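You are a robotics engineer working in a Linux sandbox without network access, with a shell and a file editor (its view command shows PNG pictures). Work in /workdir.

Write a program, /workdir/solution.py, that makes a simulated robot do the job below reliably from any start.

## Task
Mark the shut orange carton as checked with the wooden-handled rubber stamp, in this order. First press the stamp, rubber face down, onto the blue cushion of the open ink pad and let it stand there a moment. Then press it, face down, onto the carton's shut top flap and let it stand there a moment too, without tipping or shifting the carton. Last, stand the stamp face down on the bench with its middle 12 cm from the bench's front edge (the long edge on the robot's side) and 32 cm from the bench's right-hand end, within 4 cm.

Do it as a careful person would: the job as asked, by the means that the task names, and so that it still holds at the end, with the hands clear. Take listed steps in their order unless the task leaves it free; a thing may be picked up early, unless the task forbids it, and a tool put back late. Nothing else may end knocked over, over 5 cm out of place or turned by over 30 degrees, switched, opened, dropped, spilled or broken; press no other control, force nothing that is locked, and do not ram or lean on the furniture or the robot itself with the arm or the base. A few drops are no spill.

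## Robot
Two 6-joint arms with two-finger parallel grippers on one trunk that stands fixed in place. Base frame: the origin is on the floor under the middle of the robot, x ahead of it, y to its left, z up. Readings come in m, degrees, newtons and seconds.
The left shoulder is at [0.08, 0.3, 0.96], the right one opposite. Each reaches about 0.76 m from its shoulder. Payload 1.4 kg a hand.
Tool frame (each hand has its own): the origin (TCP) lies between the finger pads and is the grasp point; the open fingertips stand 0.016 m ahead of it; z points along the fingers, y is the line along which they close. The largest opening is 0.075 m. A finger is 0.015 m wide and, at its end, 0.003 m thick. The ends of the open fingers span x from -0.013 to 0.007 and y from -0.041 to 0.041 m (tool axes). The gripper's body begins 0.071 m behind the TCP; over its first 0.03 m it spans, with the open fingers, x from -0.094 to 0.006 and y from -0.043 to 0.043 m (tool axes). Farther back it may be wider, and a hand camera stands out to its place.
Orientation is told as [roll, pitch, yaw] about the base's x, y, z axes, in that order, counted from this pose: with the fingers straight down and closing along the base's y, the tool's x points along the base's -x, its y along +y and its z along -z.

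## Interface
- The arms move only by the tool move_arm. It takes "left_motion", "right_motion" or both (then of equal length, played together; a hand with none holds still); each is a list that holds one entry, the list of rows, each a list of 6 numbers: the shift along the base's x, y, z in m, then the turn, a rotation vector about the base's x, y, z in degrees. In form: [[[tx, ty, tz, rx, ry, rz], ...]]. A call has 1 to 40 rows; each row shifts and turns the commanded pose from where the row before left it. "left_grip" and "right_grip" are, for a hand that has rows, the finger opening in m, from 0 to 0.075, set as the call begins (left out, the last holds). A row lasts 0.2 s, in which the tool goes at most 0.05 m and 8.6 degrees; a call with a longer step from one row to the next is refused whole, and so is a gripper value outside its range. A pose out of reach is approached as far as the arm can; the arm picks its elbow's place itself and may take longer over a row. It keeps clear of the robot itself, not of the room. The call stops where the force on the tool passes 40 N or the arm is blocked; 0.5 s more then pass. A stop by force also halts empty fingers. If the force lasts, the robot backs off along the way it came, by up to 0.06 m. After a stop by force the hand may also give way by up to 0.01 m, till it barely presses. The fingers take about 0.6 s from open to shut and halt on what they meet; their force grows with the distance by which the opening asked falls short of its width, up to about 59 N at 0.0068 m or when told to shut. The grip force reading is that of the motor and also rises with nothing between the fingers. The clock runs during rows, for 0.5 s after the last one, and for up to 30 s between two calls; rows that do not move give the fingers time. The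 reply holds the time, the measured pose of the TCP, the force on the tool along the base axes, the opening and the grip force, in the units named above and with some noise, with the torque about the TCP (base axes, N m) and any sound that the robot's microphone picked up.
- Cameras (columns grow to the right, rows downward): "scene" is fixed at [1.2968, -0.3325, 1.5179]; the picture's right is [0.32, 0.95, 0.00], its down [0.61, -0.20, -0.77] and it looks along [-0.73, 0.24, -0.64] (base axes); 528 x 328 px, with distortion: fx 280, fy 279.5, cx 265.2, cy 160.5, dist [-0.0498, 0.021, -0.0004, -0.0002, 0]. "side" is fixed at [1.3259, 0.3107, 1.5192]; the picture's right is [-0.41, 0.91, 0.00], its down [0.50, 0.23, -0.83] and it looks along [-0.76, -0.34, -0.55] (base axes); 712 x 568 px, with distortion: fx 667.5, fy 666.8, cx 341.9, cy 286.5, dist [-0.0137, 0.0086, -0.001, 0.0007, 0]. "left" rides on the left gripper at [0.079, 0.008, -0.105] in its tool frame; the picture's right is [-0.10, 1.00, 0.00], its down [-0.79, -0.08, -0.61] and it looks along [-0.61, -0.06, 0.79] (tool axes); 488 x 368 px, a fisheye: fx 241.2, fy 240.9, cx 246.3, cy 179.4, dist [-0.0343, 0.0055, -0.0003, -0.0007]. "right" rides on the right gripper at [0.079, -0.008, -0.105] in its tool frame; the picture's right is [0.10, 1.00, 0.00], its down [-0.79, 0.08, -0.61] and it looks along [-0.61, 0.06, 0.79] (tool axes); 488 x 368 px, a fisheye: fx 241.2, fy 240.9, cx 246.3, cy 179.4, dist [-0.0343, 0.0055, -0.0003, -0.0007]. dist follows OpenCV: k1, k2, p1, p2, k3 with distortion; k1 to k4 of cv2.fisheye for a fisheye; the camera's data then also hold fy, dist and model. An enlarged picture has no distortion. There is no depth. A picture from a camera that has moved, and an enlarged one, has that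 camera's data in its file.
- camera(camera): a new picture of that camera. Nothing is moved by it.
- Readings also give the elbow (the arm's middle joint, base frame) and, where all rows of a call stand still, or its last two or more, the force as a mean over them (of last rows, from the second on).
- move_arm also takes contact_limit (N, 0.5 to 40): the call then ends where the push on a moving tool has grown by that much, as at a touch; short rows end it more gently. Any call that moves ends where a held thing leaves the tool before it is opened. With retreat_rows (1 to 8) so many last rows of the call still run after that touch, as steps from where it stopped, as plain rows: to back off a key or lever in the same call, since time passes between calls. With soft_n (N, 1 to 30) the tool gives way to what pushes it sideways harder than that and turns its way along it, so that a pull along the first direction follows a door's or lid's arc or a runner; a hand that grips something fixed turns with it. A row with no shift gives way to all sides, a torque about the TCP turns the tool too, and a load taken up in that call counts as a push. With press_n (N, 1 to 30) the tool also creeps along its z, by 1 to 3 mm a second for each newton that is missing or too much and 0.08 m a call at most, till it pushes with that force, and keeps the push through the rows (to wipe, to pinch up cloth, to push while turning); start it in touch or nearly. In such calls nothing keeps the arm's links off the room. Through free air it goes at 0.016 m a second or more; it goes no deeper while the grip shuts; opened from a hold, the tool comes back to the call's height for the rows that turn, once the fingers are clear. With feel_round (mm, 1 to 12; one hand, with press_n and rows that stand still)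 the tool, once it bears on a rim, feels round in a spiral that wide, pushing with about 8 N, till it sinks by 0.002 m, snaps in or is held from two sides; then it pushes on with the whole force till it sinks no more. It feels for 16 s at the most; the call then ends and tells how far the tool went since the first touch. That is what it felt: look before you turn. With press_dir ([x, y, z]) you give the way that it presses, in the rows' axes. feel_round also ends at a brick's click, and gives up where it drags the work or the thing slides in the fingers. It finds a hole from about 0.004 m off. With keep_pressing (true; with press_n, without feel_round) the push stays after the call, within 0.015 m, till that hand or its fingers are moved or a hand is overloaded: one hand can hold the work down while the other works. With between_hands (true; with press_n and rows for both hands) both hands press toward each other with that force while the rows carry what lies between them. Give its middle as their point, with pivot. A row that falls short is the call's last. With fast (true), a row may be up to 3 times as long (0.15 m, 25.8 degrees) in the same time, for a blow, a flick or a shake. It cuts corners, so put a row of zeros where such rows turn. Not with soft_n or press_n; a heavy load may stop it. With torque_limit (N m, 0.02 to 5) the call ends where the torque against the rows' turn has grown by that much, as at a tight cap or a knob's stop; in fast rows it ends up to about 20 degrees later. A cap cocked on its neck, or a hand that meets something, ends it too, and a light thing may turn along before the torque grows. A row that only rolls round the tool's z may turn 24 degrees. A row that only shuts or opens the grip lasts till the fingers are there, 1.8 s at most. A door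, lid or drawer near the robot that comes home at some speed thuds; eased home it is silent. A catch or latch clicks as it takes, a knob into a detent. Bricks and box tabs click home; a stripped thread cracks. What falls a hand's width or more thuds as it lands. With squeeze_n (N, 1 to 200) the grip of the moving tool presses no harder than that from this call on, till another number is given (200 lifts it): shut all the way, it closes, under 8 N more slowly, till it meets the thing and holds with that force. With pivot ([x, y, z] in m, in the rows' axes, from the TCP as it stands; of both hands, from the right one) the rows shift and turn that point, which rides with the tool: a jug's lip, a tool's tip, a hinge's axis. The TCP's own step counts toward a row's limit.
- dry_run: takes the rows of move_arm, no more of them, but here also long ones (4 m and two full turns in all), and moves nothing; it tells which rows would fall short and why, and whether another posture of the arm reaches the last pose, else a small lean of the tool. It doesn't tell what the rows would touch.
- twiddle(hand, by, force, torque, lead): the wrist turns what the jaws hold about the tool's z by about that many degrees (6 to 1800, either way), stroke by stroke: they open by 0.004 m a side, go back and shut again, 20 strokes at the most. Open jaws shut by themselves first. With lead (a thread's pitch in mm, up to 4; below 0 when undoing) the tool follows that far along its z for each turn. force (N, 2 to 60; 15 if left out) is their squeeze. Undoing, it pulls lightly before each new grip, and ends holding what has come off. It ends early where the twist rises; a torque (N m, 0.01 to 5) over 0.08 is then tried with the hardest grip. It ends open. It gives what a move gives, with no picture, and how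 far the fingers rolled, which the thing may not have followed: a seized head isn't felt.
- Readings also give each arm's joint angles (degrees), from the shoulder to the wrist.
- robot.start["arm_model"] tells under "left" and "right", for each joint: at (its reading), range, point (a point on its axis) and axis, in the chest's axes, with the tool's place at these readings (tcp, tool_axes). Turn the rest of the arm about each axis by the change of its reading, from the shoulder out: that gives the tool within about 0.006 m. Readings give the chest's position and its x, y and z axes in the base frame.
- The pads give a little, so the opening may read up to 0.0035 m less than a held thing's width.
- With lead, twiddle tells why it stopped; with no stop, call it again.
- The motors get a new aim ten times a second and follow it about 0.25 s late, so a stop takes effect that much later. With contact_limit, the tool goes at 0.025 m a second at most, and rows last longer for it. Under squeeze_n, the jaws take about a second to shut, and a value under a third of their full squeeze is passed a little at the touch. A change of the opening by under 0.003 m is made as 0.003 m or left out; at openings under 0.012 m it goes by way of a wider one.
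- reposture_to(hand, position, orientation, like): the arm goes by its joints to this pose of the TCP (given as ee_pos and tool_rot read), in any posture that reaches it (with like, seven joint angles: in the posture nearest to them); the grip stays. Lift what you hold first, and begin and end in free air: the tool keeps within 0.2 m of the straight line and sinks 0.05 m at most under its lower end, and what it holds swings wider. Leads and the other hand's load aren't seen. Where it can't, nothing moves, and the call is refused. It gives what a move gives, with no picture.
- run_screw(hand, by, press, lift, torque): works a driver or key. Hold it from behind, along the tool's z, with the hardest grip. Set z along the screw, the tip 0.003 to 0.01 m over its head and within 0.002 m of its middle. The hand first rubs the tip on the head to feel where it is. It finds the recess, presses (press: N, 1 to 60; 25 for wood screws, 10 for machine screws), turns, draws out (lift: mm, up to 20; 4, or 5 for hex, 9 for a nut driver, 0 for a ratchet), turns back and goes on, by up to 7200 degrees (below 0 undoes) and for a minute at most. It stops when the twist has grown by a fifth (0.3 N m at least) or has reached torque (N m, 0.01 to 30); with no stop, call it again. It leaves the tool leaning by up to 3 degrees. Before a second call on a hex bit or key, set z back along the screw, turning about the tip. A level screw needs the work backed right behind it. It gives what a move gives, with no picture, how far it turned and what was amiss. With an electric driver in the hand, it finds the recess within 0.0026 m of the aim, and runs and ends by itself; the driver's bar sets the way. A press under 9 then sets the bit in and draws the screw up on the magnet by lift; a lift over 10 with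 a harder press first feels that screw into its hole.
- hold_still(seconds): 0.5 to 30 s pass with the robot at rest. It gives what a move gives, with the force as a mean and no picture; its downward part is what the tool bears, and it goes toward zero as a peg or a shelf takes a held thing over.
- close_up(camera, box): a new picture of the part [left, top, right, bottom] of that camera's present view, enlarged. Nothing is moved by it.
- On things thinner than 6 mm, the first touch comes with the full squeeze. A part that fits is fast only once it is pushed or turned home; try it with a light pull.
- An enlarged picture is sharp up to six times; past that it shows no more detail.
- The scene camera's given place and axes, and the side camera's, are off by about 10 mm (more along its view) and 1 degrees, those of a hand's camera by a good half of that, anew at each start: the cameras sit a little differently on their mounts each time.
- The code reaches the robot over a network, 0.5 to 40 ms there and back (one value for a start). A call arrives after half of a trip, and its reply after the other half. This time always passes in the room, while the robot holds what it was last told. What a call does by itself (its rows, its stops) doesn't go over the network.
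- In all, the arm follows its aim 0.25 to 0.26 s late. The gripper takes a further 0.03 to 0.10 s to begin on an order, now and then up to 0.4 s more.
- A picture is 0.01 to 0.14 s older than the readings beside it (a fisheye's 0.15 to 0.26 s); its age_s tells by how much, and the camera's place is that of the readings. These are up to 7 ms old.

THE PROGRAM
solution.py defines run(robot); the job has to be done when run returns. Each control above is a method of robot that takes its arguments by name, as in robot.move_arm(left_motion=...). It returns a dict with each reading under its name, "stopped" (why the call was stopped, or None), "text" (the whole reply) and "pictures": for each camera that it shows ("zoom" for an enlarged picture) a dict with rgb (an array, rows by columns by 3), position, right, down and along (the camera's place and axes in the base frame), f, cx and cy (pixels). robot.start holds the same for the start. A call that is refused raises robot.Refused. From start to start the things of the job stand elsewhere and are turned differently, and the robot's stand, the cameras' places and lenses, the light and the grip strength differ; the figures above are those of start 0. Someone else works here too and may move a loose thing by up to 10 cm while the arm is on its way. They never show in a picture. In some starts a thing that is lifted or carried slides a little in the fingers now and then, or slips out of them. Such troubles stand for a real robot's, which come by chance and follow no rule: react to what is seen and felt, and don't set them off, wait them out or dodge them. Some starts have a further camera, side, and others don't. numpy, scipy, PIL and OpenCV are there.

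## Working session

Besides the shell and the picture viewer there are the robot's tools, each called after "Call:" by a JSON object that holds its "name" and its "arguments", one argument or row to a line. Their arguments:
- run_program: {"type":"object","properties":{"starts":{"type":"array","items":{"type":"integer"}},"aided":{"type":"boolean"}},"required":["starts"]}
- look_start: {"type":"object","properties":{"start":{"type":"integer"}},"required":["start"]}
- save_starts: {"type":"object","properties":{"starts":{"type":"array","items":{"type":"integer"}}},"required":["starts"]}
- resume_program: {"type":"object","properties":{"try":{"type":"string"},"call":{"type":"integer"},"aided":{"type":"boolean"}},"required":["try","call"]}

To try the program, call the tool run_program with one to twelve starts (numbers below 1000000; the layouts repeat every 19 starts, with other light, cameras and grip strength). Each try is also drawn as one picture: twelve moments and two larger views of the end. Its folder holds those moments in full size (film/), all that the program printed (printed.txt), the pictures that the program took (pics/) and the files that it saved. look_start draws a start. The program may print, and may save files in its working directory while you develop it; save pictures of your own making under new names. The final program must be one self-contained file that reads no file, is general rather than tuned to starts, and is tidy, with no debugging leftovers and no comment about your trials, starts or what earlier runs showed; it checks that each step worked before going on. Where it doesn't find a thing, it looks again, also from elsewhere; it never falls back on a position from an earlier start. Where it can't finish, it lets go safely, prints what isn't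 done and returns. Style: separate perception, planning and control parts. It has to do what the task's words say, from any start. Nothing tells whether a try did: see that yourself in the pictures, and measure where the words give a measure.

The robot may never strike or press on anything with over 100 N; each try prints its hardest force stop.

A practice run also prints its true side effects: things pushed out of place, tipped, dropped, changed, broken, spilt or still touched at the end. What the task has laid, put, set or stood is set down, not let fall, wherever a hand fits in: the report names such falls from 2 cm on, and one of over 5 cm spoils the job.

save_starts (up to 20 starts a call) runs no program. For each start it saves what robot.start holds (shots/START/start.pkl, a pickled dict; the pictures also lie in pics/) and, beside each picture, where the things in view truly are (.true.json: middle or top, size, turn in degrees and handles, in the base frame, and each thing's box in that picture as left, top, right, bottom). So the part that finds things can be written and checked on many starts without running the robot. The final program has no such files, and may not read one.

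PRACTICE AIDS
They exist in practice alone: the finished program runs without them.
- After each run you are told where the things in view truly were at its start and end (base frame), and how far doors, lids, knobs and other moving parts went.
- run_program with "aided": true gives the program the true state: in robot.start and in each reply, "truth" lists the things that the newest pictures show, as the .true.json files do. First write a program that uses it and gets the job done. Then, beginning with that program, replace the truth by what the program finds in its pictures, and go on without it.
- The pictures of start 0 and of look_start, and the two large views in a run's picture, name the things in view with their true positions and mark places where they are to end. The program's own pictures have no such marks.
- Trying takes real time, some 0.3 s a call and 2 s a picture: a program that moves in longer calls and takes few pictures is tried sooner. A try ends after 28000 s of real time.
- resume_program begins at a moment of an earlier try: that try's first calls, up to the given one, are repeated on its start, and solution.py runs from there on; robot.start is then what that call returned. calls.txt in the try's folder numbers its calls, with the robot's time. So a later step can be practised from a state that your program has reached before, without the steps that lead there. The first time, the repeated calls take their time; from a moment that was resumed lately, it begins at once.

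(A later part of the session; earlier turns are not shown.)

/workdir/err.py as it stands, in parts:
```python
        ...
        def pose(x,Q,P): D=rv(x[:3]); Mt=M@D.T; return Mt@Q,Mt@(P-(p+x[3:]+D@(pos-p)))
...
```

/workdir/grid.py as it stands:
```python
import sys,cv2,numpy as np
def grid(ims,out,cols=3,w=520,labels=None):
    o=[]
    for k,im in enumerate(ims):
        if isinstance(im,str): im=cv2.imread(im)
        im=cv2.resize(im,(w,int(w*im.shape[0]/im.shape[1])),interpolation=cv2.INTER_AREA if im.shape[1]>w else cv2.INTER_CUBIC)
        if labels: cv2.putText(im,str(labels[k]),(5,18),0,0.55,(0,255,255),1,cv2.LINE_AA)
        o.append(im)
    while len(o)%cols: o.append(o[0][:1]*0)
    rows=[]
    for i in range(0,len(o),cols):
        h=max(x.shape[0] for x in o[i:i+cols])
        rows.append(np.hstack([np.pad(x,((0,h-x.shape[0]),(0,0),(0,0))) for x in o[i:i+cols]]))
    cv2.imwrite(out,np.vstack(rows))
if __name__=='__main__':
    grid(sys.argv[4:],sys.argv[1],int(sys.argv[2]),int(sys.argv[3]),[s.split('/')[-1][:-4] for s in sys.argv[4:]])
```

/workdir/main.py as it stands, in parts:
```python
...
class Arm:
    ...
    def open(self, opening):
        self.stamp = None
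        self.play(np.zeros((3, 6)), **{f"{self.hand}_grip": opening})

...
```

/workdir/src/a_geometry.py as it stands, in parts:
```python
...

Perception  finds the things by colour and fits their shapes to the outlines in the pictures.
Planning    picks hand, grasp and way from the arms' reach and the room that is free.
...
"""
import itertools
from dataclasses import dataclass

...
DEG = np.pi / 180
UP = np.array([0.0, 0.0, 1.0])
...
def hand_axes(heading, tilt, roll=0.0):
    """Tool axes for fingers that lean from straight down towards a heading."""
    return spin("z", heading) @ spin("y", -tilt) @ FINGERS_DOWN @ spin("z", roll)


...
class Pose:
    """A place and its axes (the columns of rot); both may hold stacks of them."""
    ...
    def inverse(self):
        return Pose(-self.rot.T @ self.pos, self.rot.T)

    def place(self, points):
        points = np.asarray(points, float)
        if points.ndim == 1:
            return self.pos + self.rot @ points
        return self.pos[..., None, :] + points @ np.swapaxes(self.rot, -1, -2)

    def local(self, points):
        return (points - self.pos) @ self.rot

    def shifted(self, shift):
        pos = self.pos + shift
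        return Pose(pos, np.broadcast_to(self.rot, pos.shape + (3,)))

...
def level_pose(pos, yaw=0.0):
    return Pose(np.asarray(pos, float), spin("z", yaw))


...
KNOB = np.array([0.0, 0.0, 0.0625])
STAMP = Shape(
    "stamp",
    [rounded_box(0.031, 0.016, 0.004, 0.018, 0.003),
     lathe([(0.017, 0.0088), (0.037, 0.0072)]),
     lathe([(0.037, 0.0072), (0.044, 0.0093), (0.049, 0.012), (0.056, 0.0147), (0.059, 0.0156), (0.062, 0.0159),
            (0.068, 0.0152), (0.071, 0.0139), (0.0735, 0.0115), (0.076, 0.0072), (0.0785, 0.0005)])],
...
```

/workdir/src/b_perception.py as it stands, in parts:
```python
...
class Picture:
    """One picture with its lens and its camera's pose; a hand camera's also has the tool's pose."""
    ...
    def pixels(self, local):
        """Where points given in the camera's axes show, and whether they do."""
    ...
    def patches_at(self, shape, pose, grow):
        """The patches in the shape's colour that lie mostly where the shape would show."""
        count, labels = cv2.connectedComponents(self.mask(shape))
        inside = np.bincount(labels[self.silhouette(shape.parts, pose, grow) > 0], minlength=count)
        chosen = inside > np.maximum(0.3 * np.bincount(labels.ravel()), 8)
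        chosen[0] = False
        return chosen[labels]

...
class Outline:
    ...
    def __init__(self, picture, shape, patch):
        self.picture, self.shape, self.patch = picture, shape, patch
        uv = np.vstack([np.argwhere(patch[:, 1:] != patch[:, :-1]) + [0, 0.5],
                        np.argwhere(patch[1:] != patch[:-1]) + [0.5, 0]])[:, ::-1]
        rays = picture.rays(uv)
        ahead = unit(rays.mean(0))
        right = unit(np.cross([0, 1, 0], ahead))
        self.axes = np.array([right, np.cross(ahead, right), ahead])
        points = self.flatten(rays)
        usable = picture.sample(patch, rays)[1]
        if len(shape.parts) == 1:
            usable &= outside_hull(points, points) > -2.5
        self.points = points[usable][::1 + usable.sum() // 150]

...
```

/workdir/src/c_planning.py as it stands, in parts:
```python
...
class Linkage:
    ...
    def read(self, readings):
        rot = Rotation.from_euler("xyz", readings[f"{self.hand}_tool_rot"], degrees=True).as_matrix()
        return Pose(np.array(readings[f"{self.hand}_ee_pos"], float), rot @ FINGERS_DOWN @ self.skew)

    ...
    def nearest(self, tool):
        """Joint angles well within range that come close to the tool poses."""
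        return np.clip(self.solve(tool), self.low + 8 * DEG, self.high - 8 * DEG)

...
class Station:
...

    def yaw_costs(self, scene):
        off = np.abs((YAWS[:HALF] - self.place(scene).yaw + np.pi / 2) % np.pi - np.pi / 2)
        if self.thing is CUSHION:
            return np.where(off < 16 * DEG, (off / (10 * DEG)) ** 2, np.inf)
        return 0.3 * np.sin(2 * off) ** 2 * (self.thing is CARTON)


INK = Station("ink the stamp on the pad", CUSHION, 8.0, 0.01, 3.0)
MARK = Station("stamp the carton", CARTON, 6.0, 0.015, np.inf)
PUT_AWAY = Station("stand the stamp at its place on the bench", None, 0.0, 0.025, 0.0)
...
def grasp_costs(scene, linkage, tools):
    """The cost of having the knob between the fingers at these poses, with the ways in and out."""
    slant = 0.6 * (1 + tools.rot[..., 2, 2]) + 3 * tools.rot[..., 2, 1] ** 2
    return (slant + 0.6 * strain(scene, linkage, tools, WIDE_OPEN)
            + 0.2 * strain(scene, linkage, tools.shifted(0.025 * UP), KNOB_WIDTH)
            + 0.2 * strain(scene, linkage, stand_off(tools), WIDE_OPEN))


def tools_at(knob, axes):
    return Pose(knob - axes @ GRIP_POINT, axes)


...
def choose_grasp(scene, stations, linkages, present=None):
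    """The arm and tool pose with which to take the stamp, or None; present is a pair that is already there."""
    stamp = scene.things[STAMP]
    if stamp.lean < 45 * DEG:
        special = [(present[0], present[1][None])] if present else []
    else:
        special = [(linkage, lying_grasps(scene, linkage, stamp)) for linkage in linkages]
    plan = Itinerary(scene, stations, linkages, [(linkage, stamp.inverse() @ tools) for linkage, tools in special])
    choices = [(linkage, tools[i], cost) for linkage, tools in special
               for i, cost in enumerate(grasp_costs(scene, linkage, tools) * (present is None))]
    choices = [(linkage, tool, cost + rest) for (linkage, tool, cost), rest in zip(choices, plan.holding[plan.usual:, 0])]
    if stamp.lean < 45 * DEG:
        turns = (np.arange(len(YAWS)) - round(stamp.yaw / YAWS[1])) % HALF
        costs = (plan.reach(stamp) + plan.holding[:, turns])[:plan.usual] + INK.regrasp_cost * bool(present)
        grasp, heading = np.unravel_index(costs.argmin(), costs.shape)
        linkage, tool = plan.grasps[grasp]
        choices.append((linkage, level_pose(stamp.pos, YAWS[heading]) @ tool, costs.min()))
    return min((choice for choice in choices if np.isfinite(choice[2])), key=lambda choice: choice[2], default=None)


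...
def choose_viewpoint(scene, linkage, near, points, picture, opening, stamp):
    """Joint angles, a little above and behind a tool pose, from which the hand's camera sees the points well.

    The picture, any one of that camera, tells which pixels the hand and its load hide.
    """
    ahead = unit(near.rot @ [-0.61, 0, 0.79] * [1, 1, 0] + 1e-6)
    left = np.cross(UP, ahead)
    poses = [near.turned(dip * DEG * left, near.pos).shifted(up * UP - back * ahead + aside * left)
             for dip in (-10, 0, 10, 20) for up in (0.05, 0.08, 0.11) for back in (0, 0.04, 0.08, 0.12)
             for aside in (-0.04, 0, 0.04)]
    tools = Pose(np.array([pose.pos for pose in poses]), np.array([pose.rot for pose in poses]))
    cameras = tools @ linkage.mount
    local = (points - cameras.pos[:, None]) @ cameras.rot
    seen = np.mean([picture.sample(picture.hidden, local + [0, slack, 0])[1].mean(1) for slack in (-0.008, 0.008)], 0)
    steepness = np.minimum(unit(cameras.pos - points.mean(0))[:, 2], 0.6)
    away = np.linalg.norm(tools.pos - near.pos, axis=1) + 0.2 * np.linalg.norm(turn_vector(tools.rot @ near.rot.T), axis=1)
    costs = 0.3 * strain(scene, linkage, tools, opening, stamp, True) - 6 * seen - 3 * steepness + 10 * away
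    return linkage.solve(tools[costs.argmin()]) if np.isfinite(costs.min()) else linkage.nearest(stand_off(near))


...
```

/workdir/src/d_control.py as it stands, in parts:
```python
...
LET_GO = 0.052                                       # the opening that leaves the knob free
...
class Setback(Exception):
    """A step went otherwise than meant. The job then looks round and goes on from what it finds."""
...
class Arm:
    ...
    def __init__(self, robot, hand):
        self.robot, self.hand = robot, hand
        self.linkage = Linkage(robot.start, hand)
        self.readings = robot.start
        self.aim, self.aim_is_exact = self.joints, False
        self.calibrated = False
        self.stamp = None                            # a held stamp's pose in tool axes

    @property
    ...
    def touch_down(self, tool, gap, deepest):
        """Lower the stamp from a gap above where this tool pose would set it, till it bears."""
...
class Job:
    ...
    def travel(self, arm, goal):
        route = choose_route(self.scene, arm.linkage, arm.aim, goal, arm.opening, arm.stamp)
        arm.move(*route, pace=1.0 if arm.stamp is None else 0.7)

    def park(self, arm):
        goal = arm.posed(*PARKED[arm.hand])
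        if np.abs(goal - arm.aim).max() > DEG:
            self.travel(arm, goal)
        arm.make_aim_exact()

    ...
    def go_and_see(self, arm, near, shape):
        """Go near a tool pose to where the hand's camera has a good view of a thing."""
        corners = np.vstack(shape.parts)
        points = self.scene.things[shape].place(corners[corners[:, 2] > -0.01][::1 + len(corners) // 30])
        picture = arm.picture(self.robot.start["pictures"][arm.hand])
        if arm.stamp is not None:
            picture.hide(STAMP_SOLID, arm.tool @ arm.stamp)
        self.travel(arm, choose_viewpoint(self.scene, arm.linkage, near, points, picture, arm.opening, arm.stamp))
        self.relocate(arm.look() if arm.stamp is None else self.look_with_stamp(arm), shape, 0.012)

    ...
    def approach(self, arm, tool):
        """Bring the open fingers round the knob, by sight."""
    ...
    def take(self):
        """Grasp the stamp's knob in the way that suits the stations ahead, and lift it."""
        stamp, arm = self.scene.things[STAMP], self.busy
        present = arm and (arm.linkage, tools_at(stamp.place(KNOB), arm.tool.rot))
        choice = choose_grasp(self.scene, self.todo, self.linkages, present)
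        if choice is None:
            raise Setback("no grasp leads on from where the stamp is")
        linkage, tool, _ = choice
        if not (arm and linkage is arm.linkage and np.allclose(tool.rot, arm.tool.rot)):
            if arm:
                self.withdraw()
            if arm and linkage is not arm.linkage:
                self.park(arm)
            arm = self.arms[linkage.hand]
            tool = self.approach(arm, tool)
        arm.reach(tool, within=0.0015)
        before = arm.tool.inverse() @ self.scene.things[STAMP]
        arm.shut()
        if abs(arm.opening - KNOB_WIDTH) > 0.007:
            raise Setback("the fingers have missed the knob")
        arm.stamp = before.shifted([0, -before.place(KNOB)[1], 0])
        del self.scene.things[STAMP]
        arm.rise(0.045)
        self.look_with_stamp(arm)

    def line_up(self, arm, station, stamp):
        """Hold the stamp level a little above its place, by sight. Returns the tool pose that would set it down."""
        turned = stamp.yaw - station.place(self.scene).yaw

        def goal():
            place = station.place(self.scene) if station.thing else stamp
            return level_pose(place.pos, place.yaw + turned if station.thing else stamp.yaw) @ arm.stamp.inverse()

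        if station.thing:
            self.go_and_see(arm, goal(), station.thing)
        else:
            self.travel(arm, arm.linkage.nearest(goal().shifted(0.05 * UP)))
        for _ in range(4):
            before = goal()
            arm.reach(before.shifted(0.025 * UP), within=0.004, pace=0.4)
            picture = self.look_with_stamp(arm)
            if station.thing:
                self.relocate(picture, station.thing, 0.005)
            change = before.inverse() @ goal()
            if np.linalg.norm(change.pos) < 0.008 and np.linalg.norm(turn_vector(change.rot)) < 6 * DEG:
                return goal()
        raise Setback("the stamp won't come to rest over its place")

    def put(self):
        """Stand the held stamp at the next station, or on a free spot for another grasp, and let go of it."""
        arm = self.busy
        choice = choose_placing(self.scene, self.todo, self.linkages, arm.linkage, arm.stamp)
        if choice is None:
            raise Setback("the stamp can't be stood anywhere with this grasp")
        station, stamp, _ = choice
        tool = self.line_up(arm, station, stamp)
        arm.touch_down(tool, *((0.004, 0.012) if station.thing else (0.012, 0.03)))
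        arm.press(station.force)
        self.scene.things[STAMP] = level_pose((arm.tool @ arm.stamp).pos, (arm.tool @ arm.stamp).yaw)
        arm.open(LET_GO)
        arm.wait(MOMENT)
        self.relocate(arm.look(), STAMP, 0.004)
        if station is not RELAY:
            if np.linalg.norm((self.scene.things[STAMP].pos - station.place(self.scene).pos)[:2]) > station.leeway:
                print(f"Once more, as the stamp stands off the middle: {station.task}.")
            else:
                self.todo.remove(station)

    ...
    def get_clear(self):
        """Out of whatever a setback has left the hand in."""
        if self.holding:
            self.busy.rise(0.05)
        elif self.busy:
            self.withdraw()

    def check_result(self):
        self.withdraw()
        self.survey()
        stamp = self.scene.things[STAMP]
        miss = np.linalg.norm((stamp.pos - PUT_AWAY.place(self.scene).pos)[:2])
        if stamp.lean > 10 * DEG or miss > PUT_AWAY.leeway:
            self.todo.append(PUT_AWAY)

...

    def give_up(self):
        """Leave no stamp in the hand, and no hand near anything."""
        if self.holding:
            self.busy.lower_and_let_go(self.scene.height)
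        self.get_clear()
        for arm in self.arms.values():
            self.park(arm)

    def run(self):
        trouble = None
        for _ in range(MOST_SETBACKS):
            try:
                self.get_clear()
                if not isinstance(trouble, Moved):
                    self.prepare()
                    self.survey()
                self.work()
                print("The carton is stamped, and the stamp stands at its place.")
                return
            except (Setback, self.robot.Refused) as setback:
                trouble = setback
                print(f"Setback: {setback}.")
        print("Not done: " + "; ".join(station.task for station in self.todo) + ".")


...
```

```bash
cd /workdir; cat runs/011_start15/trace.txt | cut -c1-230; echo; cat runs/011_start2/trace.txt | cut -c1-230; ls runs/011_start15 runs/011_start15/film
```

```text
[  3   5.5] mount [-1.3 -2.9  7.6]
[  8  15.9] mount [ 0.9 -6.9 -1.3]
[ 22  37.1] survey h 0.7618 corner [ 319.1 -317.2] 0.0 {'stamp': (array([500.6, 261.1]), 53, 0), 'ink pad': (array([547.4,  21.2]), 23, 0), 'carton': (array([ 505.1, -158.2]), 91, 0)} [array([ 0.1, -1.2,  2.1]), array([-1.9,  2.3,
[ 22  37.1] grasp ('left tilt 60 q [  3.  24. 139. -42.  84.  -2.]', 2.5)
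[ 24  47.7]   track stamp d [-1.9 -5.3 -5.9] rot [-0.4 -2.  -0.8] lean 2.0 sc 0.71 | vs truth [ 2.3 -1.9 -4.2] yaw 0 truetilt 0 knob [39.3 -8.5 47.2]
[ 26  50.6]   track stamp d [ 4.5  1.4 -0.1] rot [-0.  -0.2  0.4] lean 0.2 sc 0.7 | vs truth [ 5.9 -0.3 -4.3] yaw 0 truetilt 0 knob [16.1  2.1 64.8]
[ 28  53.2]   track stamp d [-0.8 -2.2 -0.3] rot [ 0.5  1.5 -1.6] lean 1.6 sc 0.74 | vs truth [ 6.  -2.8 -4.6] yaw -1 truetilt 0 knob [-4.7 -3.2  5.8]
[ 31  59.0]   shut 0.03 36.2 knob in tool [-3.  -0.1  3.7]
[ 33  60.5]   track stamp d [-2.2  0.6 -0. ] rot [1.1 1.9 0.6] lean 3.4 sc 0.71 | vs truth [ 6.3 -1.9 -4.1] yaw -0 truetilt 1 knob [-3.1 -0.6  3.7]
[ 33  60.5] placing ('ink the s', array([54.7,  2.1, 77.6]), 'left tilt 62 q [ 27.  39. 108. -27.  82.  -1.]', 2.4)
[ 35  65.1]   track stamp d [-0.3  0.5  0.2] rot [ 0.2  0.3 -1.5] lean 0.8 sc 0.73 | vs truth [ 4.9 -5.1 -3.9] yaw -2 truetilt 2 knob [-3.3 -0.4  3.5]
[ 35  65.1]   track ink pad d [ -0.2 -11.   -6.8] rot [-0.7 -0.3  0.5] lean 0.7 sc 1.0 | vs truth [ 5.2 -7.8 -5.1] yaw 1 truetilt None
[ 37  67.8]   track stamp d [ 0.1 -0.1 -0.1] rot [-0.1  0.1 -0. ] lean 0.2 sc 0.73 | vs truth [ 4.5 -5.7 -1.9] yaw -3 truetilt 2 knob [-3.3 -0.3  3.6]
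[ 37  67.8]   track ink pad d [-0.9  2.3  1.9] rot [-0.8 -0.5  0.1] lean 1.0 sc 1.0 | vs truth [ 4.4 -5.5 -3.2] yaw 1 truetilt None
[ 43  76.1]   bears True from [545.3  14.3 773.5] lean 0.2 moved [-1.5  1.5 -2.7] [0.0, -0.4, 4.8]
[ 45  80.7]   wait F [1.2, -0.9, 7.99] tcp [539.1  18.9 830.3] w 0.03
[ 48  87.2]   wait F [0.52, -0.47, 0.9] tcp [540.1  17.9 832.5] w 0.0519
[ 49  87.2]   track stamp d [-1.1  0.7 -0.2] rot [1.1 1.6 0.1] lean 1.9 sc 0.75 | vs truth [ 4.8 -3.6 -2.5] yaw -2 truetilt 0 knob [-4.  -0.9  4.4]
[ 49  87.2] grasp ('left tilt 62 q [ 29.  40. 108. -29.  86.   1.]', 2.0)
[ 51  92.4]   shut 0.03 35.8 knob in tool [-3.8 -0.9  4.3]
[ 53  93.9]   track stamp d [-1.8  0.9  0.1] rot [1.2 1.6 0.2] lean 3.6 sc 0.74 | vs truth [ 5.6 -4.6 -1.8] yaw -2 truetilt 2 knob [-4.1 -0.4  4.5]
[ 53  93.9] placing ('stamp the', array([ 50.5, -15.8,  95.2]), 'left tilt 64 q [43. 40. 64. 14. 79. -2.]', 2.6)
[ 55  99.7]   track stamp d [-0.1 -0.3 -0.1] rot [ 0.1  0.2 -0.6] lean 2.0 sc 0.78 | vs truth [ 4.7 -4.1 -0.2] yaw -3 truetilt 0 knob [-4.3 -0.6  4.9]
[ 55  99.7]   track carton d [ 0.9 -7.7 -1.3] rot [ 0.2 -1.5  0.4] lean 1.5 sc 0.61 | vs truth [ 8.5 -5.6  0.5] yaw 1 truetilt 0
[ 57 102.8]   track stamp d [-0.  0.  0.] rot [ 0.1  0.1 -0.2] lean 0.8 sc 0.78 | vs truth [ 6.5 -2.8  0.6] yaw -3 truetilt 1 knob [-4.3 -0.5  5. ]
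[ 57 102.8]   track carton d [-1.   4.5  1. ] rot [-0.7  0.4 -0.9] lean 0.9 sc 1.0 | vs truth [ 4.3 -2.7  1.5] yaw 0 truetilt 0
[ 64 112.2]   bears True from [ 505.6 -162.5  953.6] lean 0.3 moved [-1.2 -0.6 -2.9] [-1.0, -0.1, 4.0]
[ 66 116.4]   wait F [0.28, -0.69, 6.66] tcp [ 501.6 -156.7 1009.8] w 0.03
[ 69 122.7]   wait F [-0.81, 0.64, -0.16] tcp [ 501.2 -157.9 1011.7] w 0.0519
[ 70 122.7]   track stamp d [-1.3  2.1  0.2] rot [ 1.3  1.2 -0.3] lean 1.7 sc 0.79 | vs truth [ 4.6 -3.3  0.3] yaw -3 truetilt 0 knob [-6.1 -0.9  5.9]
[ 70 122.7] grasp ('left tilt 65 q [43. 41. 63. 13. 79. -2.]', 1.8)
[ 73 129.0]   shut 0.03 35.3 knob in tool [-4.6  0.2  5.9]
[ 75 131.0]   track stamp d [-0.3  0.6 -6. ] rot [1.8 0.2 0.9] lean 1.9 sc 0.79 | vs truth [ 4.  -4.7  0.4] yaw -2 truetilt 1 knob [ 0.1 -0.7  9.3]
[ 75 131.0] placing ('stand the', array([43.9,  0.3, 76.2]), 'left tilt 66 q [ 32.  30. 133. -47.  74.  -3.]', 1.3)
[ 78 138.5]   track stamp d [ 0.2 -0.3 -0.1] rot [-0.4 -0.2  0.7] lean 0.4 sc 0.71 | vs truth [ 5.  -3.6 -2.5] yaw -1 truetilt 2 knob [ 0.3 -0.6  9.1]
[ 80 141.6]   bears False from [438.1   4.5 771.8] lean 0.6 moved [-5.8  3.7 -7.3] [-0.2, 0.2, 0.7]
[ 83 145.4]   bears False from [440.2   1.4 766.6] lean 0.4 moved [-5.5  3.2 -7. ] [1.0, 0.6, 1.5]
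[ 90 154.6]   bears True from [437.7   3.9 758.8] lean 0.5 moved [-1.4  1.8 -2.4] [-0.6, 0.0, 4.7]
[ 93 159.9]   wait F [-0.44, 0.09, 0.56] tcp [433.1  11.7 823.9] w 0.0519
[ 94 159.9]   track stamp d [ 0.   0.5 -0.4] rot [1.3 1.3 1. ] lean 1.8 sc 0.73 | vs truth [ 4.1 -4.1 -2.9] yaw -1 truetilt 0 knob [ 0.1 -0.3 10.2]
[109 187.1] survey h 0.762 corner [ 319.1 -317.2] 0.0 {'stamp': (array([438.3,  13.3]), -166, 0), 'ink pad': (array([547.2,  21.1]), 23, 0), 'carton': (array([ 504.2, -158.4]), 91, 0)} [array([ 0.3, -1.5,  2.4]), array([-2. ,  2.3
[109 187.1] The carton is stamped, and the stamp stands at its place.
[109 187.1] END t 187.1 cpu 28.2

[  3   5.6] mount [-6.5  4.2  6. ]
[  8  16.2] mount [ 1.7 -2.2  6.2]
[ 22  37.6] survey h 0.7572 corner [ 316.1 -368.2] 0.5 {'stamp': (array([448.5, 189.1]), 126, 0), 'ink pad': (array([668. ,  38.1]), 131, 0), 'carton': (array([ 500.7, -210.6]), -180, 0)} [array([-2.6,  1.9,  0. ]), array([-0.2, -
[ 22  37.6] grasp ('left tilt 60 q [ 15.  22. 151. -55.  87.  -0.]', 2.5)
[ 24  46.9]   track stamp d [ 1.4 -5.5  6.5] rot [-0.2 -0.7 -0.8] lean 0.7 sc 0.79 | vs truth [ 0.4 -4.3  3.7] yaw 1 truetilt 0 knob [25.4 -7.3 37.9]
[ 26  49.8]   track stamp d [ 1.3 -0.5  2.5] rot [-0.6 -0.1 -0.2] lean 0.6 sc 0.72 | vs truth [ 1.3 -4.2  6.2] yaw 1 truetilt 0 knob [12.1 -1.1 62. ]
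[ 29  53.6]   track stamp d [-2.1  0.6  0.7] rot [0.1 0.6 1. ] lean 0.6 sc 0.69 | vs truth [-0.4 -3.5  6.9] yaw 2 truetilt 0 knob [-2.3  0.4  1.9]
[ 34  61.5]   shut 0.0298 37.5 knob in tool [-4.4 -1.2  4.8]
[ 36  63.0]   track stamp d [-0.5 -0.2 -0.4] rot [ 0.2  0.3 -0.2] lean 1.6 sc 0.72 | vs truth [ 0.4 -2.8  7.7] yaw 2 truetilt 1 knob [-4.5 -0.5  4.9]
[ 36  63.0] placing ('ink the s', array([66.8,  3.8, 77.1]), 'left tilt 60 q [ 26.  58.  74. -13. 100.   7.]', 2.0)
[ 38  67.1]   track stamp d [-0.3 -0.1 -0.1] rot [-0.   0.5  0.2] lean 8.6 sc 0.74 | vs truth [-0.6 -5.1  8.7] yaw 2 truetilt 9 knob [-4.6 -0.6  5.1]
[ 38  67.1]   track ink pad d [ 0.4 -8.2 12.3] rot [-0.2  0.8  1.8] lean 0.9 sc 1.0 | vs truth [ 0.4 -6.   9.5] yaw 2 truetilt None
[ 41  71.8]   track stamp d [0.1 0.  0. ] rot [-0.1 -0.2  0.1] lean 0.1 sc 0.74 | vs truth [-0.3 -5.9  8.7] yaw 2 truetilt 1 knob [-4.5 -0.5  5. ]
[ 41  71.8]   track ink pad d [ 0.7 -2.1 -1. ] rot [-0.5  0.8 -0. ] lean 0.9 sc 1.0 | vs truth [ 1.1 -8.1  8.6] yaw 2 truetilt None
[ 49  83.2]   bears False from [669.5  27.5 786.7] lean 0.2 moved [-3.7 -0.3 -5.8] [-2.2, 2.6, 4.4]
[ 55  91.8]   bears True from [671.9  28.3 783. ] lean 0.4 moved [-0.1 -0.8 -2.4] [2.4, -0.8, 5.9]
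[ 57  96.1]   wait F [-0.39, -0.1, 8.46] tcp [664.8  29.3 839.6] w 0.0298
[ 60 103.1]   wait F [-1.76, 0.82, 0.63] tcp [665.8  29.1 843. ] w 0.0518
[ 61 103.1]   track stamp d [-1.1 -0.4 -0.1] rot [-0.7  0.7  0.1] lean 1.0 sc 0.73 | vs truth [ 0.2 -4.7  9. ] yaw 3 truetilt 0 knob [-5.9 -0.2  5.6]
[ 61 103.1] grasp ('left tilt 61 q [ 27.  59.  70. -11. 103.   8.]', 1.7)
[ 65 110.5]   shut 0.0298 37.9 knob in tool [-2.1  0.1  4.8]
[ 67 112.0]   track stamp d [-0.5 -1.  -0. ] rot [-0.5  0.4 -0.5] lean 2.0 sc 0.7 | vs truth [ 1.7 -3.7 10.9] yaw 2 truetilt 2 knob [-2.6 -0.5  4.7]
[ 67 112.0] placing ('stamp the', array([ 50.1, -21.1,  94.7]), 'left tilt 62 q [49. 50. 47. 19. 91.  1.]', 1.7)
[ 69 118.5]   track stamp d [-0.2  0.2  0. ] rot [0.1 0.1 0.1] lean 2.2 sc 0.73 | vs truth [-3.3 -7.  12.9] yaw 2 truetilt 2 knob [-2.6 -0.5  4.6]
[ 69 118.5]   track carton d [ -7.2 -10.3  18.6] rot [ 0.5 -6.2 10.7] lean 6.2 sc 0.56 | vs truth [ 3.6 -9.1 16.4] yaw -79 truetilt 0
[ 69 118.5] Setback: the left arm can't reach far enough.
[ 84 151.0] survey h 0.7586 corner [ 316.1 -368.2] 0.5 {'ink pad': (array([666.5,  31.9]), 131, 0), 'carton': (array([ 498.8, -214.1]), 91, 0)} [array([-2.2,  2.1,  0.6]), array([ 0.4, -4.9, -2.2])]
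[ 84 151.0] placing ('stamp the', array([ 49.9, -21.4,  94.9]), 'left tilt 62 q [50. 51. 47. 19. 92.  2.]', 1.7)
[ 87 165.1]   track stamp d [ 0.4 -0.5 -0. ] rot [-0.3 -0.3 -0.2] lean 0.2 sc 0.71 | vs truth [-3.6 -6.3 12. ] yaw 1 truetilt 0 knob [-2.6 -0.6  4.7]
[ 87 165.1]   track carton d [-5.1 -2.1 15.2] rot [ 0.1 -1.9  3.7] lean 1.9 sc 0.73 | vs truth [-3.2 -5.9 13.8] yaw 4 truetilt 0
[ 91 169.8]   track stamp d [-0.  -0.1 -0. ] rot [-0.   0.1  0.2] lean 0.2 sc 0.72 | vs truth [-2.5 -7.2 14.6] yaw 1 truetilt 1 knob [-2.6 -0.6  4.7]
[ 91 169.8]   track carton d [ 2.8 -1.6  2.8] rot [ 1.   0.8 -3.2] lean 1.3 sc 1.0 | vs truth [-4.8 -6.  16.6] yaw 1 truetilt 0
[ 95 176.4]   bears False from [ 496.5 -220.5  972.1] lean 0.4 moved [ 0.1  0.5 -6.5] [3.9, -4.8, 3.6]
[103 186.6]   bears True from [ 495.2 -217.5  966.7] lean 0.2 moved [-0.6  0.1 -3.8] [-2.4, 1.7, 2.0]
[105 190.9]   wait F [-4.14, 5.07, 4.02] tcp [ 490.8 -213.4 1024.1] w 0.0298
[108 197.1]   wait F [-2.42, 2.86, -0.82] tcp [ 490.4 -211.5 1025.2] w 0.0518
[109 197.1]   track stamp d [-1.  -0.3 -0.2] rot [-0.1  0.6  0.4] lean 0.6 sc 0.76 | vs truth [-3.1 -6.8 12.9] yaw 2 truetilt 0 knob [-5.8 -1.1  5.7]
[109 197.1] grasp ('right tilt 40 q [-10.  14.  82.  49.  90.  -2.]', 4.9)
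[114 213.5]   track stamp d [  8.2   1.6 -21.7] rot [ 0.1 -3.9 -3.1] lean 3.9 sc 0.66 | vs truth [ 2.8 -5.2 -8.9] yaw -1 truetilt 0 knob [35.2  1.6 60.2]
[116 215.5]   track stamp d [ 2.7  0.  -1.8] rot [-0.3 -2.   1.1] lean 2.0 sc 0.62 | vs truth [  2.6  -5.  -10.8] yaw 0 truetilt 0 knob [11.4  1.6 70.1]
[118 218.7]   track stamp d [ 6.5  3.  -1.3] rot [-0.7  0.   1.3] lean 0.7 sc 0.68 | vs truth [  8.3  -1.3 -12.1] yaw 1 truetilt 0 knob [-8.7  1.6 10.6]
[123 226.9]   shut 0.0298 37.2 knob in tool [-6.3  0.2  2. ]
[125 228.5]   track stamp d [-1.2 -1.   0.7] rot [-1.1  2.   0. ] lean 2.5 sc 0.6 | vs truth [  8.   -1.5 -10.9] yaw 1 truetilt 0 knob [-7.2 -0.   2.3]
[125 228.5] placing ('stand the', array([43.3, -4.7, 75.9]), 'right tilt 42 q [-42.  33. 104.  20.  60. -53.]', 0.9)
[128 240.4]   track stamp d [ 0.1 -0.   0.2] rot [-0.  -0.7 -0.3] lean 0.3 sc 0.62 | vs truth [ 12.  -11.2  -6.4] yaw 1 truetilt 3 knob [-6.9 -0.2  1.7]
[130 243.5]   bears False from [432.5 -47.  770.3] lean 0.0 moved [-7.5 -5.3 -6.1] [-1.4, -0.5, 0.6]
[133 247.3]   bears False from [432.7 -47.9 766. ] lean 0.1 moved [-11.   -5.8 -10.2] [-2.3, -2.7, 1.2]
[137 252.4]   bears True from [433.5 -45.6 757.2] lean 0.4 moved [-1.9 -1.  -2.3] [-0.4, -0.8, 3.7]
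[140 257.4]   wait F [0.49, 0.17, 0.26] tcp [425.8 -44.8 814.4] w 0.0518
[141 257.4]   track stamp d [ 1.5  0.7 -2.6] rot [-3.3 -1.   0.1] lean 3.4 sc 0.58 | vs truth [ 13.  -10.6  -7.4] yaw 1 truetilt 0 knob [-4.9  4.3  3.3]
[156 285.3] survey h 0.7575 corner [ 316.1 -368.2] 0.5 {'stamp': (array([422.8, -35.8]), 68, 0), 'ink pad': (array([668.6,  32.8]), 131, 0), 'carton': (array([ 499.9, -214.7]), 91, 0)} [array([-2.1,  2. ,  0.9]), array([ 0.5, -5.1
[156 285.3] The carton is stamped, and the stamp stands at its place.
[156 285.3] END t 285.3 cpu 38.0
runs/011_start15:
calls.txt
film
film.png
log.pkl
pics
printed.txt
solution.py
trace.txt

runs/011_start15/film:
00_0s.png
01_11s.png
02_29s.png
03_48s.png
04_59s.png
05_78s.png
06_90s.png
07_112s.png
08_126s.png
09_145s.png
10_173s.png
11_187s.png
```

View /workdir/runs/011_start15/film.png

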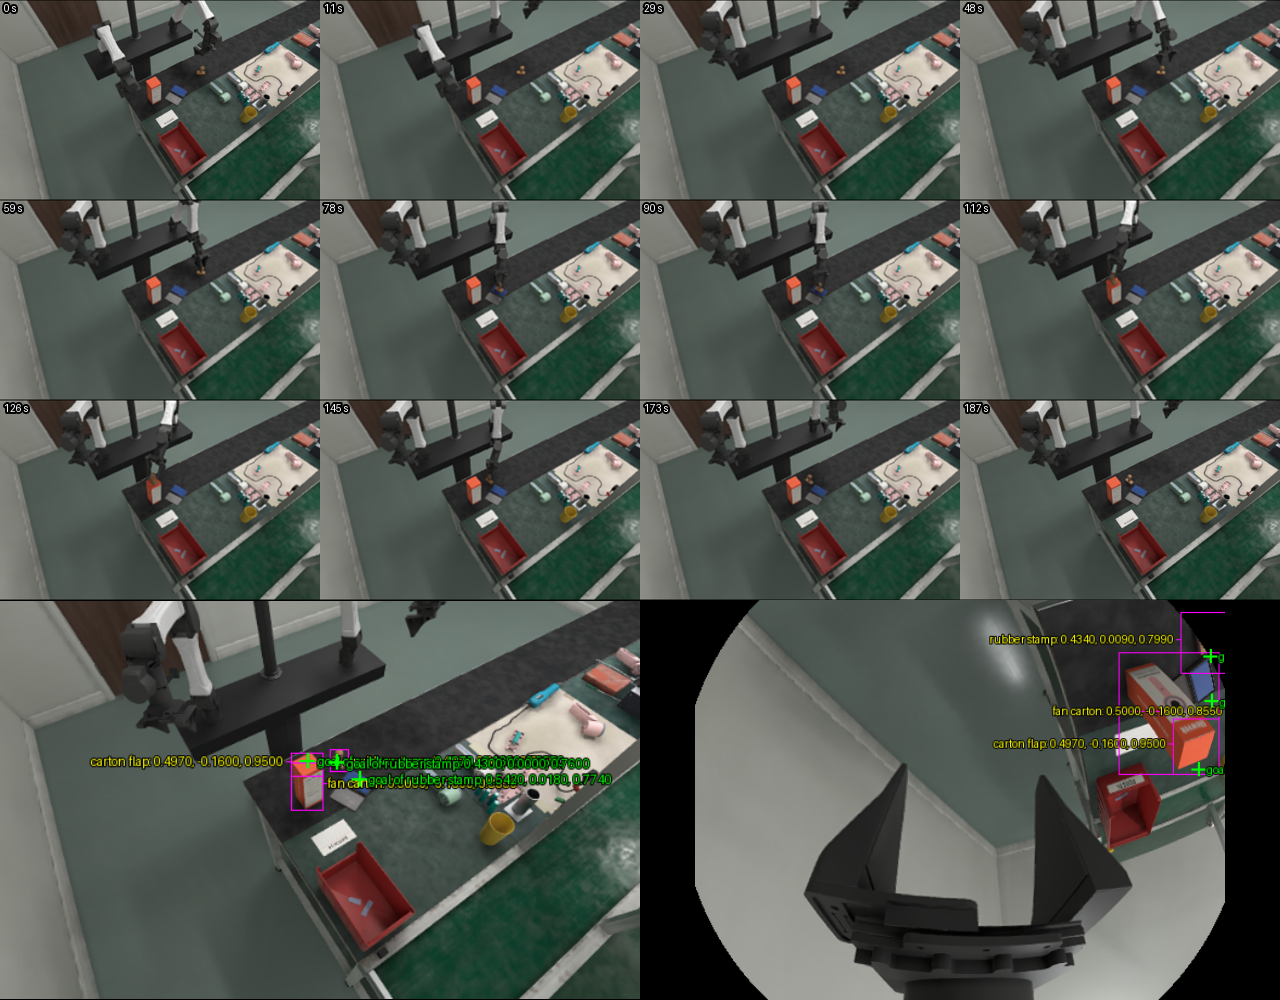

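```bash
cd /workdir; cat > ov.py <<'E'
"""overlay of tracks: ov.py run:n run:n ..."""
import sys,pickle,numpy as np,cv2, main as m
from grid import grid
def load(run): return pickle.load(open(f'{run}/log.pkl','rb'))
def pic_of(D,k):
    data=list(D['log'][k['n']-1][2]['pictures'].values())[0]; P=m.Picture(data,m.Pose(*k['cam']),'left',m.Pose(*k['tool']))
    P.hidden=np.unpackbits(k['hidden'])[:P.hidden.size].reshape(P.hidden.shape); return P
SH={s.name:s for s in m.SHAPES}
def outline(im,P,sh,pose,col):
    for part in sh.parts:
        loc=P.pose.local(pose.place(part)); ring=loc[cv2.convexHull((loc[:,:2]/loc[:,2:]).astype(np.float32),returnPoints=False)[:,0]]
        ring=np.linspace(ring,np.roll(ring,-1,0),8,axis=1).reshape(-1,3)
        cv2.polylines(im,[np.rint(2*P.pixels(ring)[0]+.5).astype(np.int32)],True,col,1)
if __name__=='__main__':
    L=[];lab=[]
    for a in sys.argv[1:]:
        run,ns=a.split(':'); D=load('runs/'+run)
        for n in map(int,ns.split(',')):
            im=cv2.resize(list(D['log'][n-1][2]['pictures'].values())[0]['rgb'][:,:,::-1],None,fx=2,fy=2,interpolation=cv2.INTER_CUBIC)
            for k in D['marks']:
                if k['n']!=n: continue
                P=pic_of(D,k); sh=SH[k['shape']]; pose=m.Pose(*(k['seen'] or k['guess']))
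                outline(im,P,sh,pose,(0,255,0) if k['seen'] else (0,0,255))
                if sh is not m.STAMP:
                    p=P.patches_at(sh,pose,3).astype(np.uint8); e=cv2.resize(p,None,fx=2,fy=2,interpolation=0); e=(e-cv2.erode(e,np.ones((3,3),np.uint8)))>0; im[e]=(255,0,255)
            L.append(im); lab.append(f'{run} {n}')
    grid(L,'v/a.png',2 if len(L)<5 else 3,800 if len(L)<5 else 600,lab)
E
grep -n -E "camera|close_up" runs/011_start15/calls.txt | tail -8; python ov.py 011_start15:55,57 011_start2:69,87,91 011_start15:100
```

```text
78:78 138.5 s camera
94:94 159.9 s camera
99:99 173.1 s camera
101:101 174.7 s camera
104:104 181.3 s camera
106:106 183.3 s camera
108:108 187.2 s close_up
109:109 187.2 s close_upTraceback (most recent call last):
  File "/workdir/ov.py", line 19, in <module>
    im=cv2.resize(list(D['log'][n-1][2]['pictures'].values())[0]['rgb'][:,:,::-1],None,fx=2,fy=2,interpolation=cv2.INTER_CUBIC)
                  ~~~~~~~~~~~~~~~~~~~~~~~~~~~~~~~~~~~~~~~~~~~^^^
IndexError: list index out of range
```

View /workdir/v/a.png

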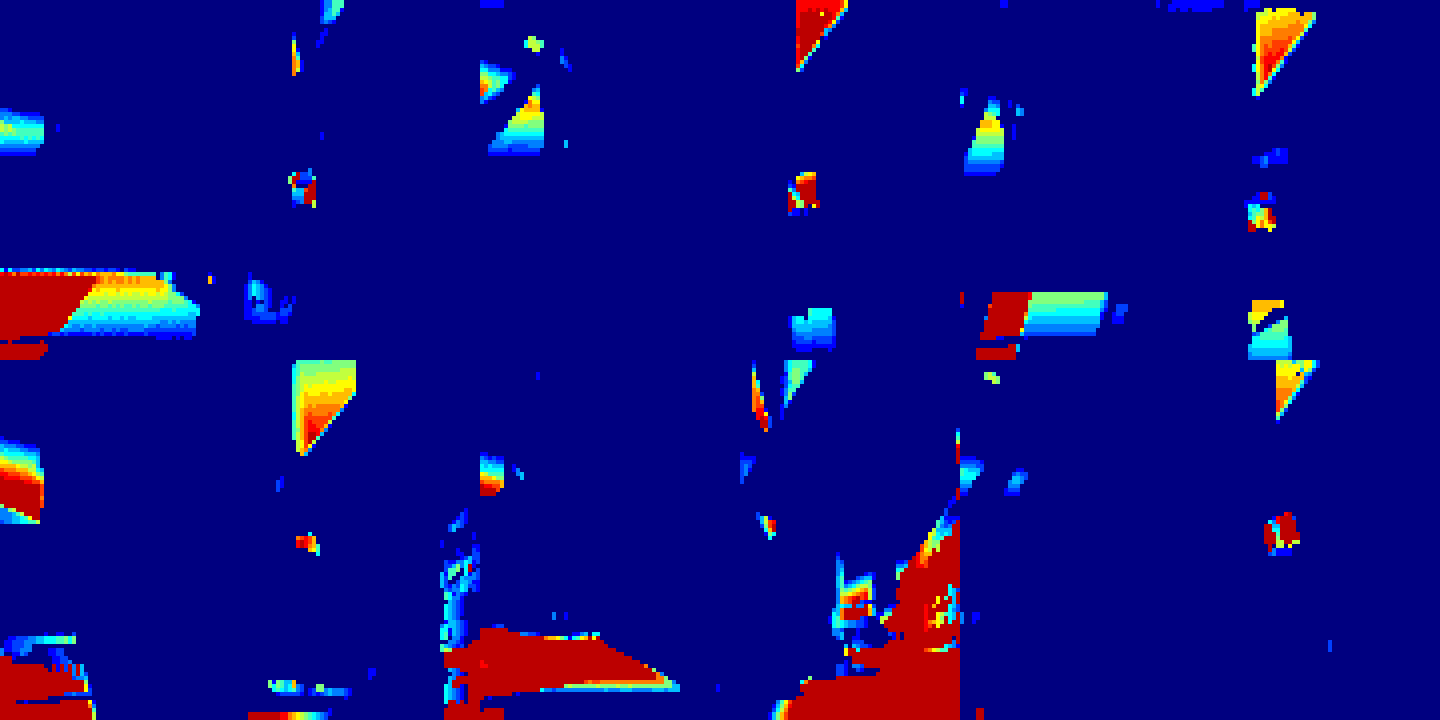

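```bash
cd /workdir; python ov.py 011_start15:55,57 011_start2:69,87,91 011_start15:108
```

```text
(no output)
```

View /workdir/v/a.png

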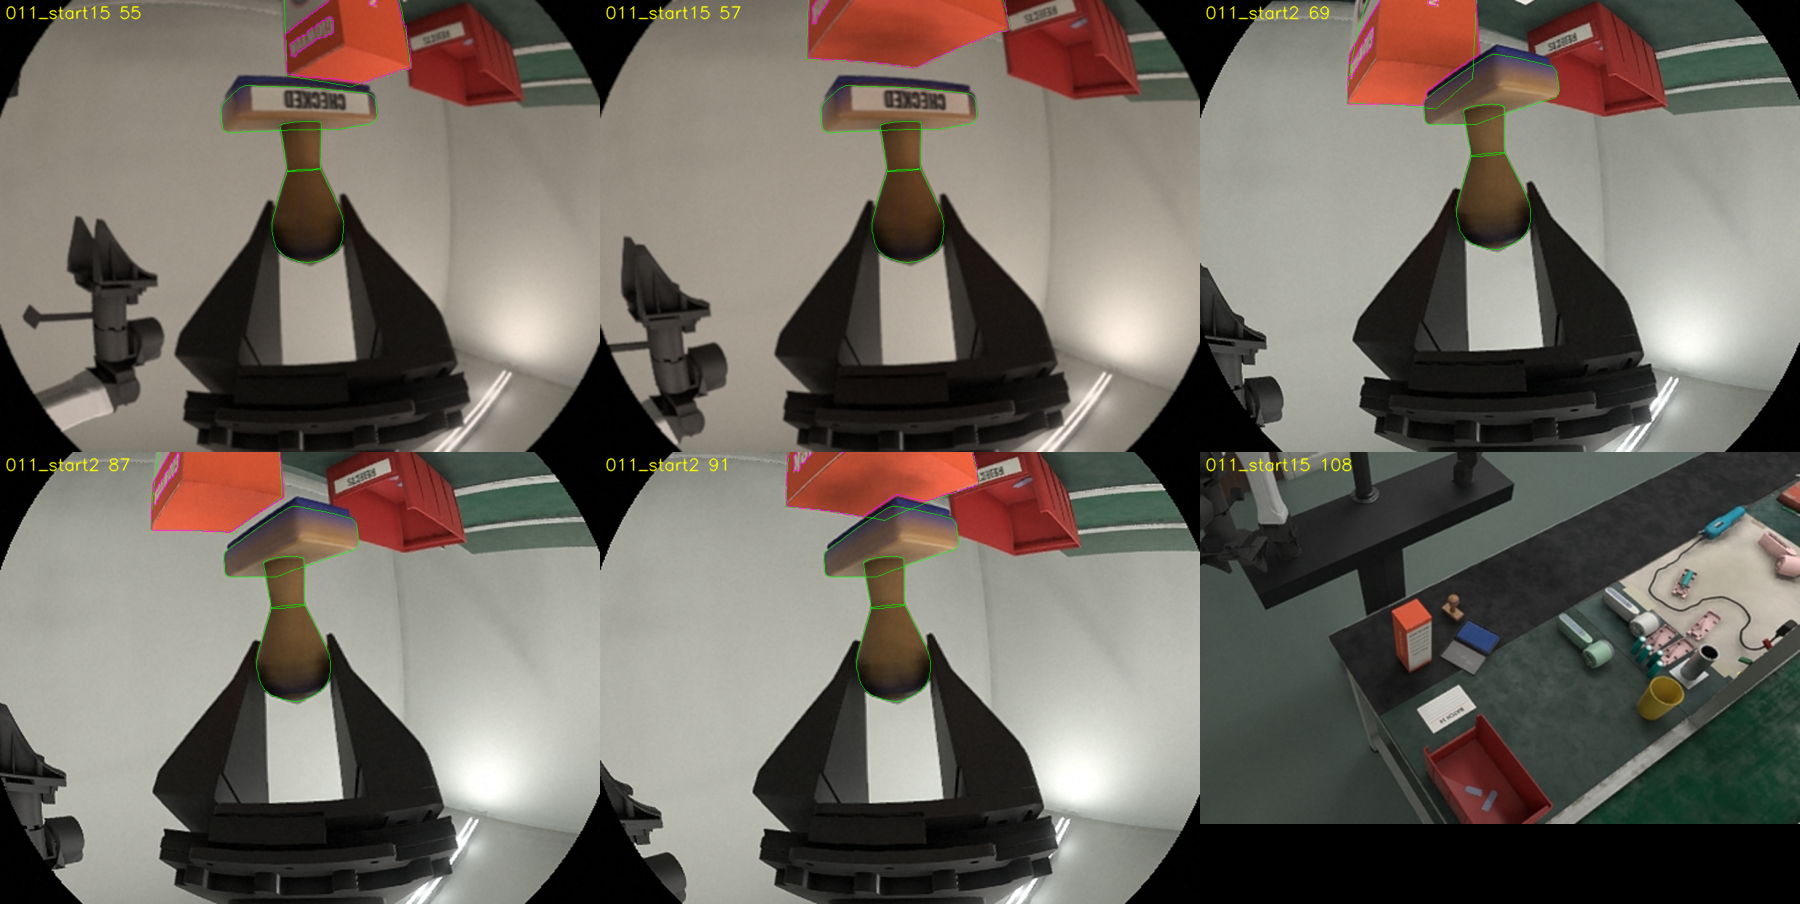

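```bash
cd /workdir; python - <<'E'
s=open('src/b_perception.py').read()
s=s.replace('''        uv = np.vstack([np.argwhere(patch[:, 1:] != patch[:, :-1]) + [0, 0.5],
                        np.argwhere(patch[1:] != patch[:-1]) + [0.5, 0]])[:, ::-1]
''','''        framed = np.pad(patch, 1)
        uv = np.vstack([np.argwhere(framed[:, 1:] != framed[:, :-1]) - [1, 0.5],
                        np.argwhere(framed[1:] != framed[:-1]) - [0.5, 1]])[:, ::-1]
''')
open('src/b_perception.py','w').write(s)

s=open('src/c_planning.py').read()
s=s.replace('''    choices = [(linkage, tools[i], cost) for linkage, tools in special
               for i, cost in enumerate(grasp_costs(scene, linkage, tools) * (present is None))]
''','''    choices = [(linkage, tools[i], 0.0 if present else cost) for linkage, tools in special
               for i, cost in enumerate(grasp_costs(scene, linkage, tools))]
''')
s=s.replace('''for dip in (-10, 0, 10, 20) for up in (0.05, 0.08, 0.11) for back in (0, 0.04, 0.08, 0.12)
             for aside in (-0.04, 0, 0.04)]''','''for dip in (-10, 0, 10, 20, 30) for up in (0.05, 0.08, 0.11) for back in (0, 0.04, 0.08, 0.12)
             for aside in (-0.06, -0.03, 0, 0.03, 0.06)]''')
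open('src/c_planning.py','w').write(s)

s=open('src/d_control.py').read()
s=s.replace('''        corners = np.vstack(shape.parts)
        points = self.scene.things[shape].place(corners[corners[:, 2] > -0.01][::1 + len(corners) // 30])
''','''        corners = np.maximum(np.vstack(shape.parts), -0.05)
        points = self.scene.things[shape].place(corners[::1 + len(corners) // 30])
''')
old=s[s.index('        turned = stamp.yaw - station.place'):s.index('        if station.thing:\n            self.go_and_see')]
new='''        planned = station.place(self.scene)

        def goal():
            place = station.place(self.scene)
            turned = place.yaw - planned.yaw if station is INK else 0.0
            return level_pose(stamp.pos + place.pos - planned.pos, stamp.yaw + turned) @ arm.stamp.inverse()

'''
s=s.replace(old,new)
s=s.replace('''        station, stamp, _ = choice
        tool = self.line_up(arm, station, stamp)
''','''        station, stamp, _ = choice
        offset = arm.offset * (station is PUT_AWAY)
        tool = self.line_up(arm, station, stamp.shifted(offset))
''')
s=s.replace('''            if np.linalg.norm((self.scene.things[STAMP].pos - station.place(self.scene).pos)[:2]) > station.leeway:
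''','''            if station.miss(self.scene, offset) > station.leeway:
''')
s=s.replace('''        stamp = self.scene.things[STAMP]
        miss = np.linalg.norm((stamp.pos - PUT_AWAY.place(self.scene).pos)[:2])
        if stamp.lean > 10 * DEG or miss > PUT_AWAY.leeway:
''','''        if self.scene.things[STAMP].lean > 10 * DEG or PUT_AWAY.miss(self.scene) > PUT_AWAY.leeway:
''')
s=s.replace('''            tool = self.approach(arm, tool)
''','''            close_to_goal = PUT_AWAY.miss(self.scene) < 0.07
            tool = self.approach(arm, tool)
            arm.offset = (self.scene.things[STAMP].pos - stamp.pos) * [1, 1, 0] * close_to_goal
''')
s=s.replace('''        self.calibrated = False
''','''        self.calibrated = False
        self.offset = np.zeros(3)                    # of its own reckoning, near the stamp's last place
''')
old=s[s.index('    def give_up(self)'):s.index('    def run(self)')]
new='''    def lay_down(self):
        """As a last resort, lower the held stamp onto the bench however it hangs, and let go."""
        arm, place = self.busy, PUT_AWAY.place(self.scene).pos
        towards = place - arm.linkage.base
        tool = tools_at(place + KNOB, hand_axes(np.arctan2(towards[1], towards[0]), 45 * DEG))
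        self.travel(arm, arm.linkage.nearest(tool.shifted(0.05 * UP)))
        arm.touch_down(tool, 0.02, 0.05)
        arm.open(LET_GO)

    def give_up(self):
        """Leave the stamp on the bench, standing if that can be done, and take the hands away."""
        not_done, self.todo = self.todo, [PUT_AWAY]
        for step in (self.put, self.lay_down, self.lay_down):
            with contextlib.suppress(Setback, self.robot.Refused):
                if self.holding:
                    self.get_clear()
                    step()
        for arm in self.arms.values():
            with contextlib.suppress(Setback, self.robot.Refused):
                self.get_clear()
                self.park(arm)
        print("Not done: " + "; ".join(station.task for station in not_done or [PUT_AWAY]) + ".")

'''
s=s.replace(old,new).replace('''        print("Not done: " + "; ".join(station.task for station in self.todo) + ".")
''','''        self.give_up()
''')
s=s.replace('''        if choice is None:
            raise Setback("the stamp can't be stood anywhere with this grasp")
''','''        if choice is None:
            self.lay_down()
            raise Setback("the stamp couldn't be stood anywhere with that grasp")
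''')
open('src/d_control.py','w').write(s)

s=open('src/c_planning.py').read()
s=s.replace('''    def yaw_costs(self, scene):''','''    def miss(self, scene, offset=0.0):
        return np.linalg.norm((scene.things[STAMP].pos - offset - self.place(scene).pos)[:2])

    def yaw_costs(self, scene):''')
open('src/c_planning.py','w').write(s)
s=open('src/a_geometry.py').read()
s=s.replace('import itertools\n','import contextlib\nimport itertools\n')
open('src/a_geometry.py','w').write(s)
E
sh build.sh; python tcush.py runs/011_start15 runs/011_start2 | grep carton
cat > solution.py <<'E'
import sys; sys.path.insert(0,'/workdir')
from devrun import run, m
m.MARK.force=14; m.DEEPEST_AIM=.1
E
```

```text
011_start15 55 carton  | [0.3 4.1 2.3] top [-2.9  2.9  2.2] | [2.4 1.8 1.2] top [-0.7  0.6  1.2] | [ 4.5 -0.4  0.2] top [ 1.4 -1.7  0.1]
011_start15 57 carton  | [-2.2  0.1  1.2] top [-1.4  1.9  1.2] | [-1.2 -1.5  0.3] top [-0.3  0.4  0.3] | [-0.1 -3.1 -0.5] top [ 0.8 -1.2 -0.6]
011_start2 69 carton  | [ 3.4 -0.6  3.7] top [-4.1 -2.2  3.4] | [ 3.5 -0.7  3.5] top [-3.5 -2.4  3.2] | [ 7.  -1.8  3.4] top [-2.8 -3.5  2.8]
011_start2 87 carton  | [-1.2  4.1  3.5] top [-4.1  4.3  3.5] | [-0.1  1.8  2.4] top [-3.   1.9  2.3] | [ 1.  -0.5  1.2] top [-2.  -0.4  1.2]
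011_start2 91 carton  | [-3.9  2.1  3. ] top [-2.   1.6  2.9] | [-2.6  0.7  1.9] top [-0.7  0.2  1.9] | [-1.2 -0.7  0.9] top [ 0.7 -1.2  0.9]
```

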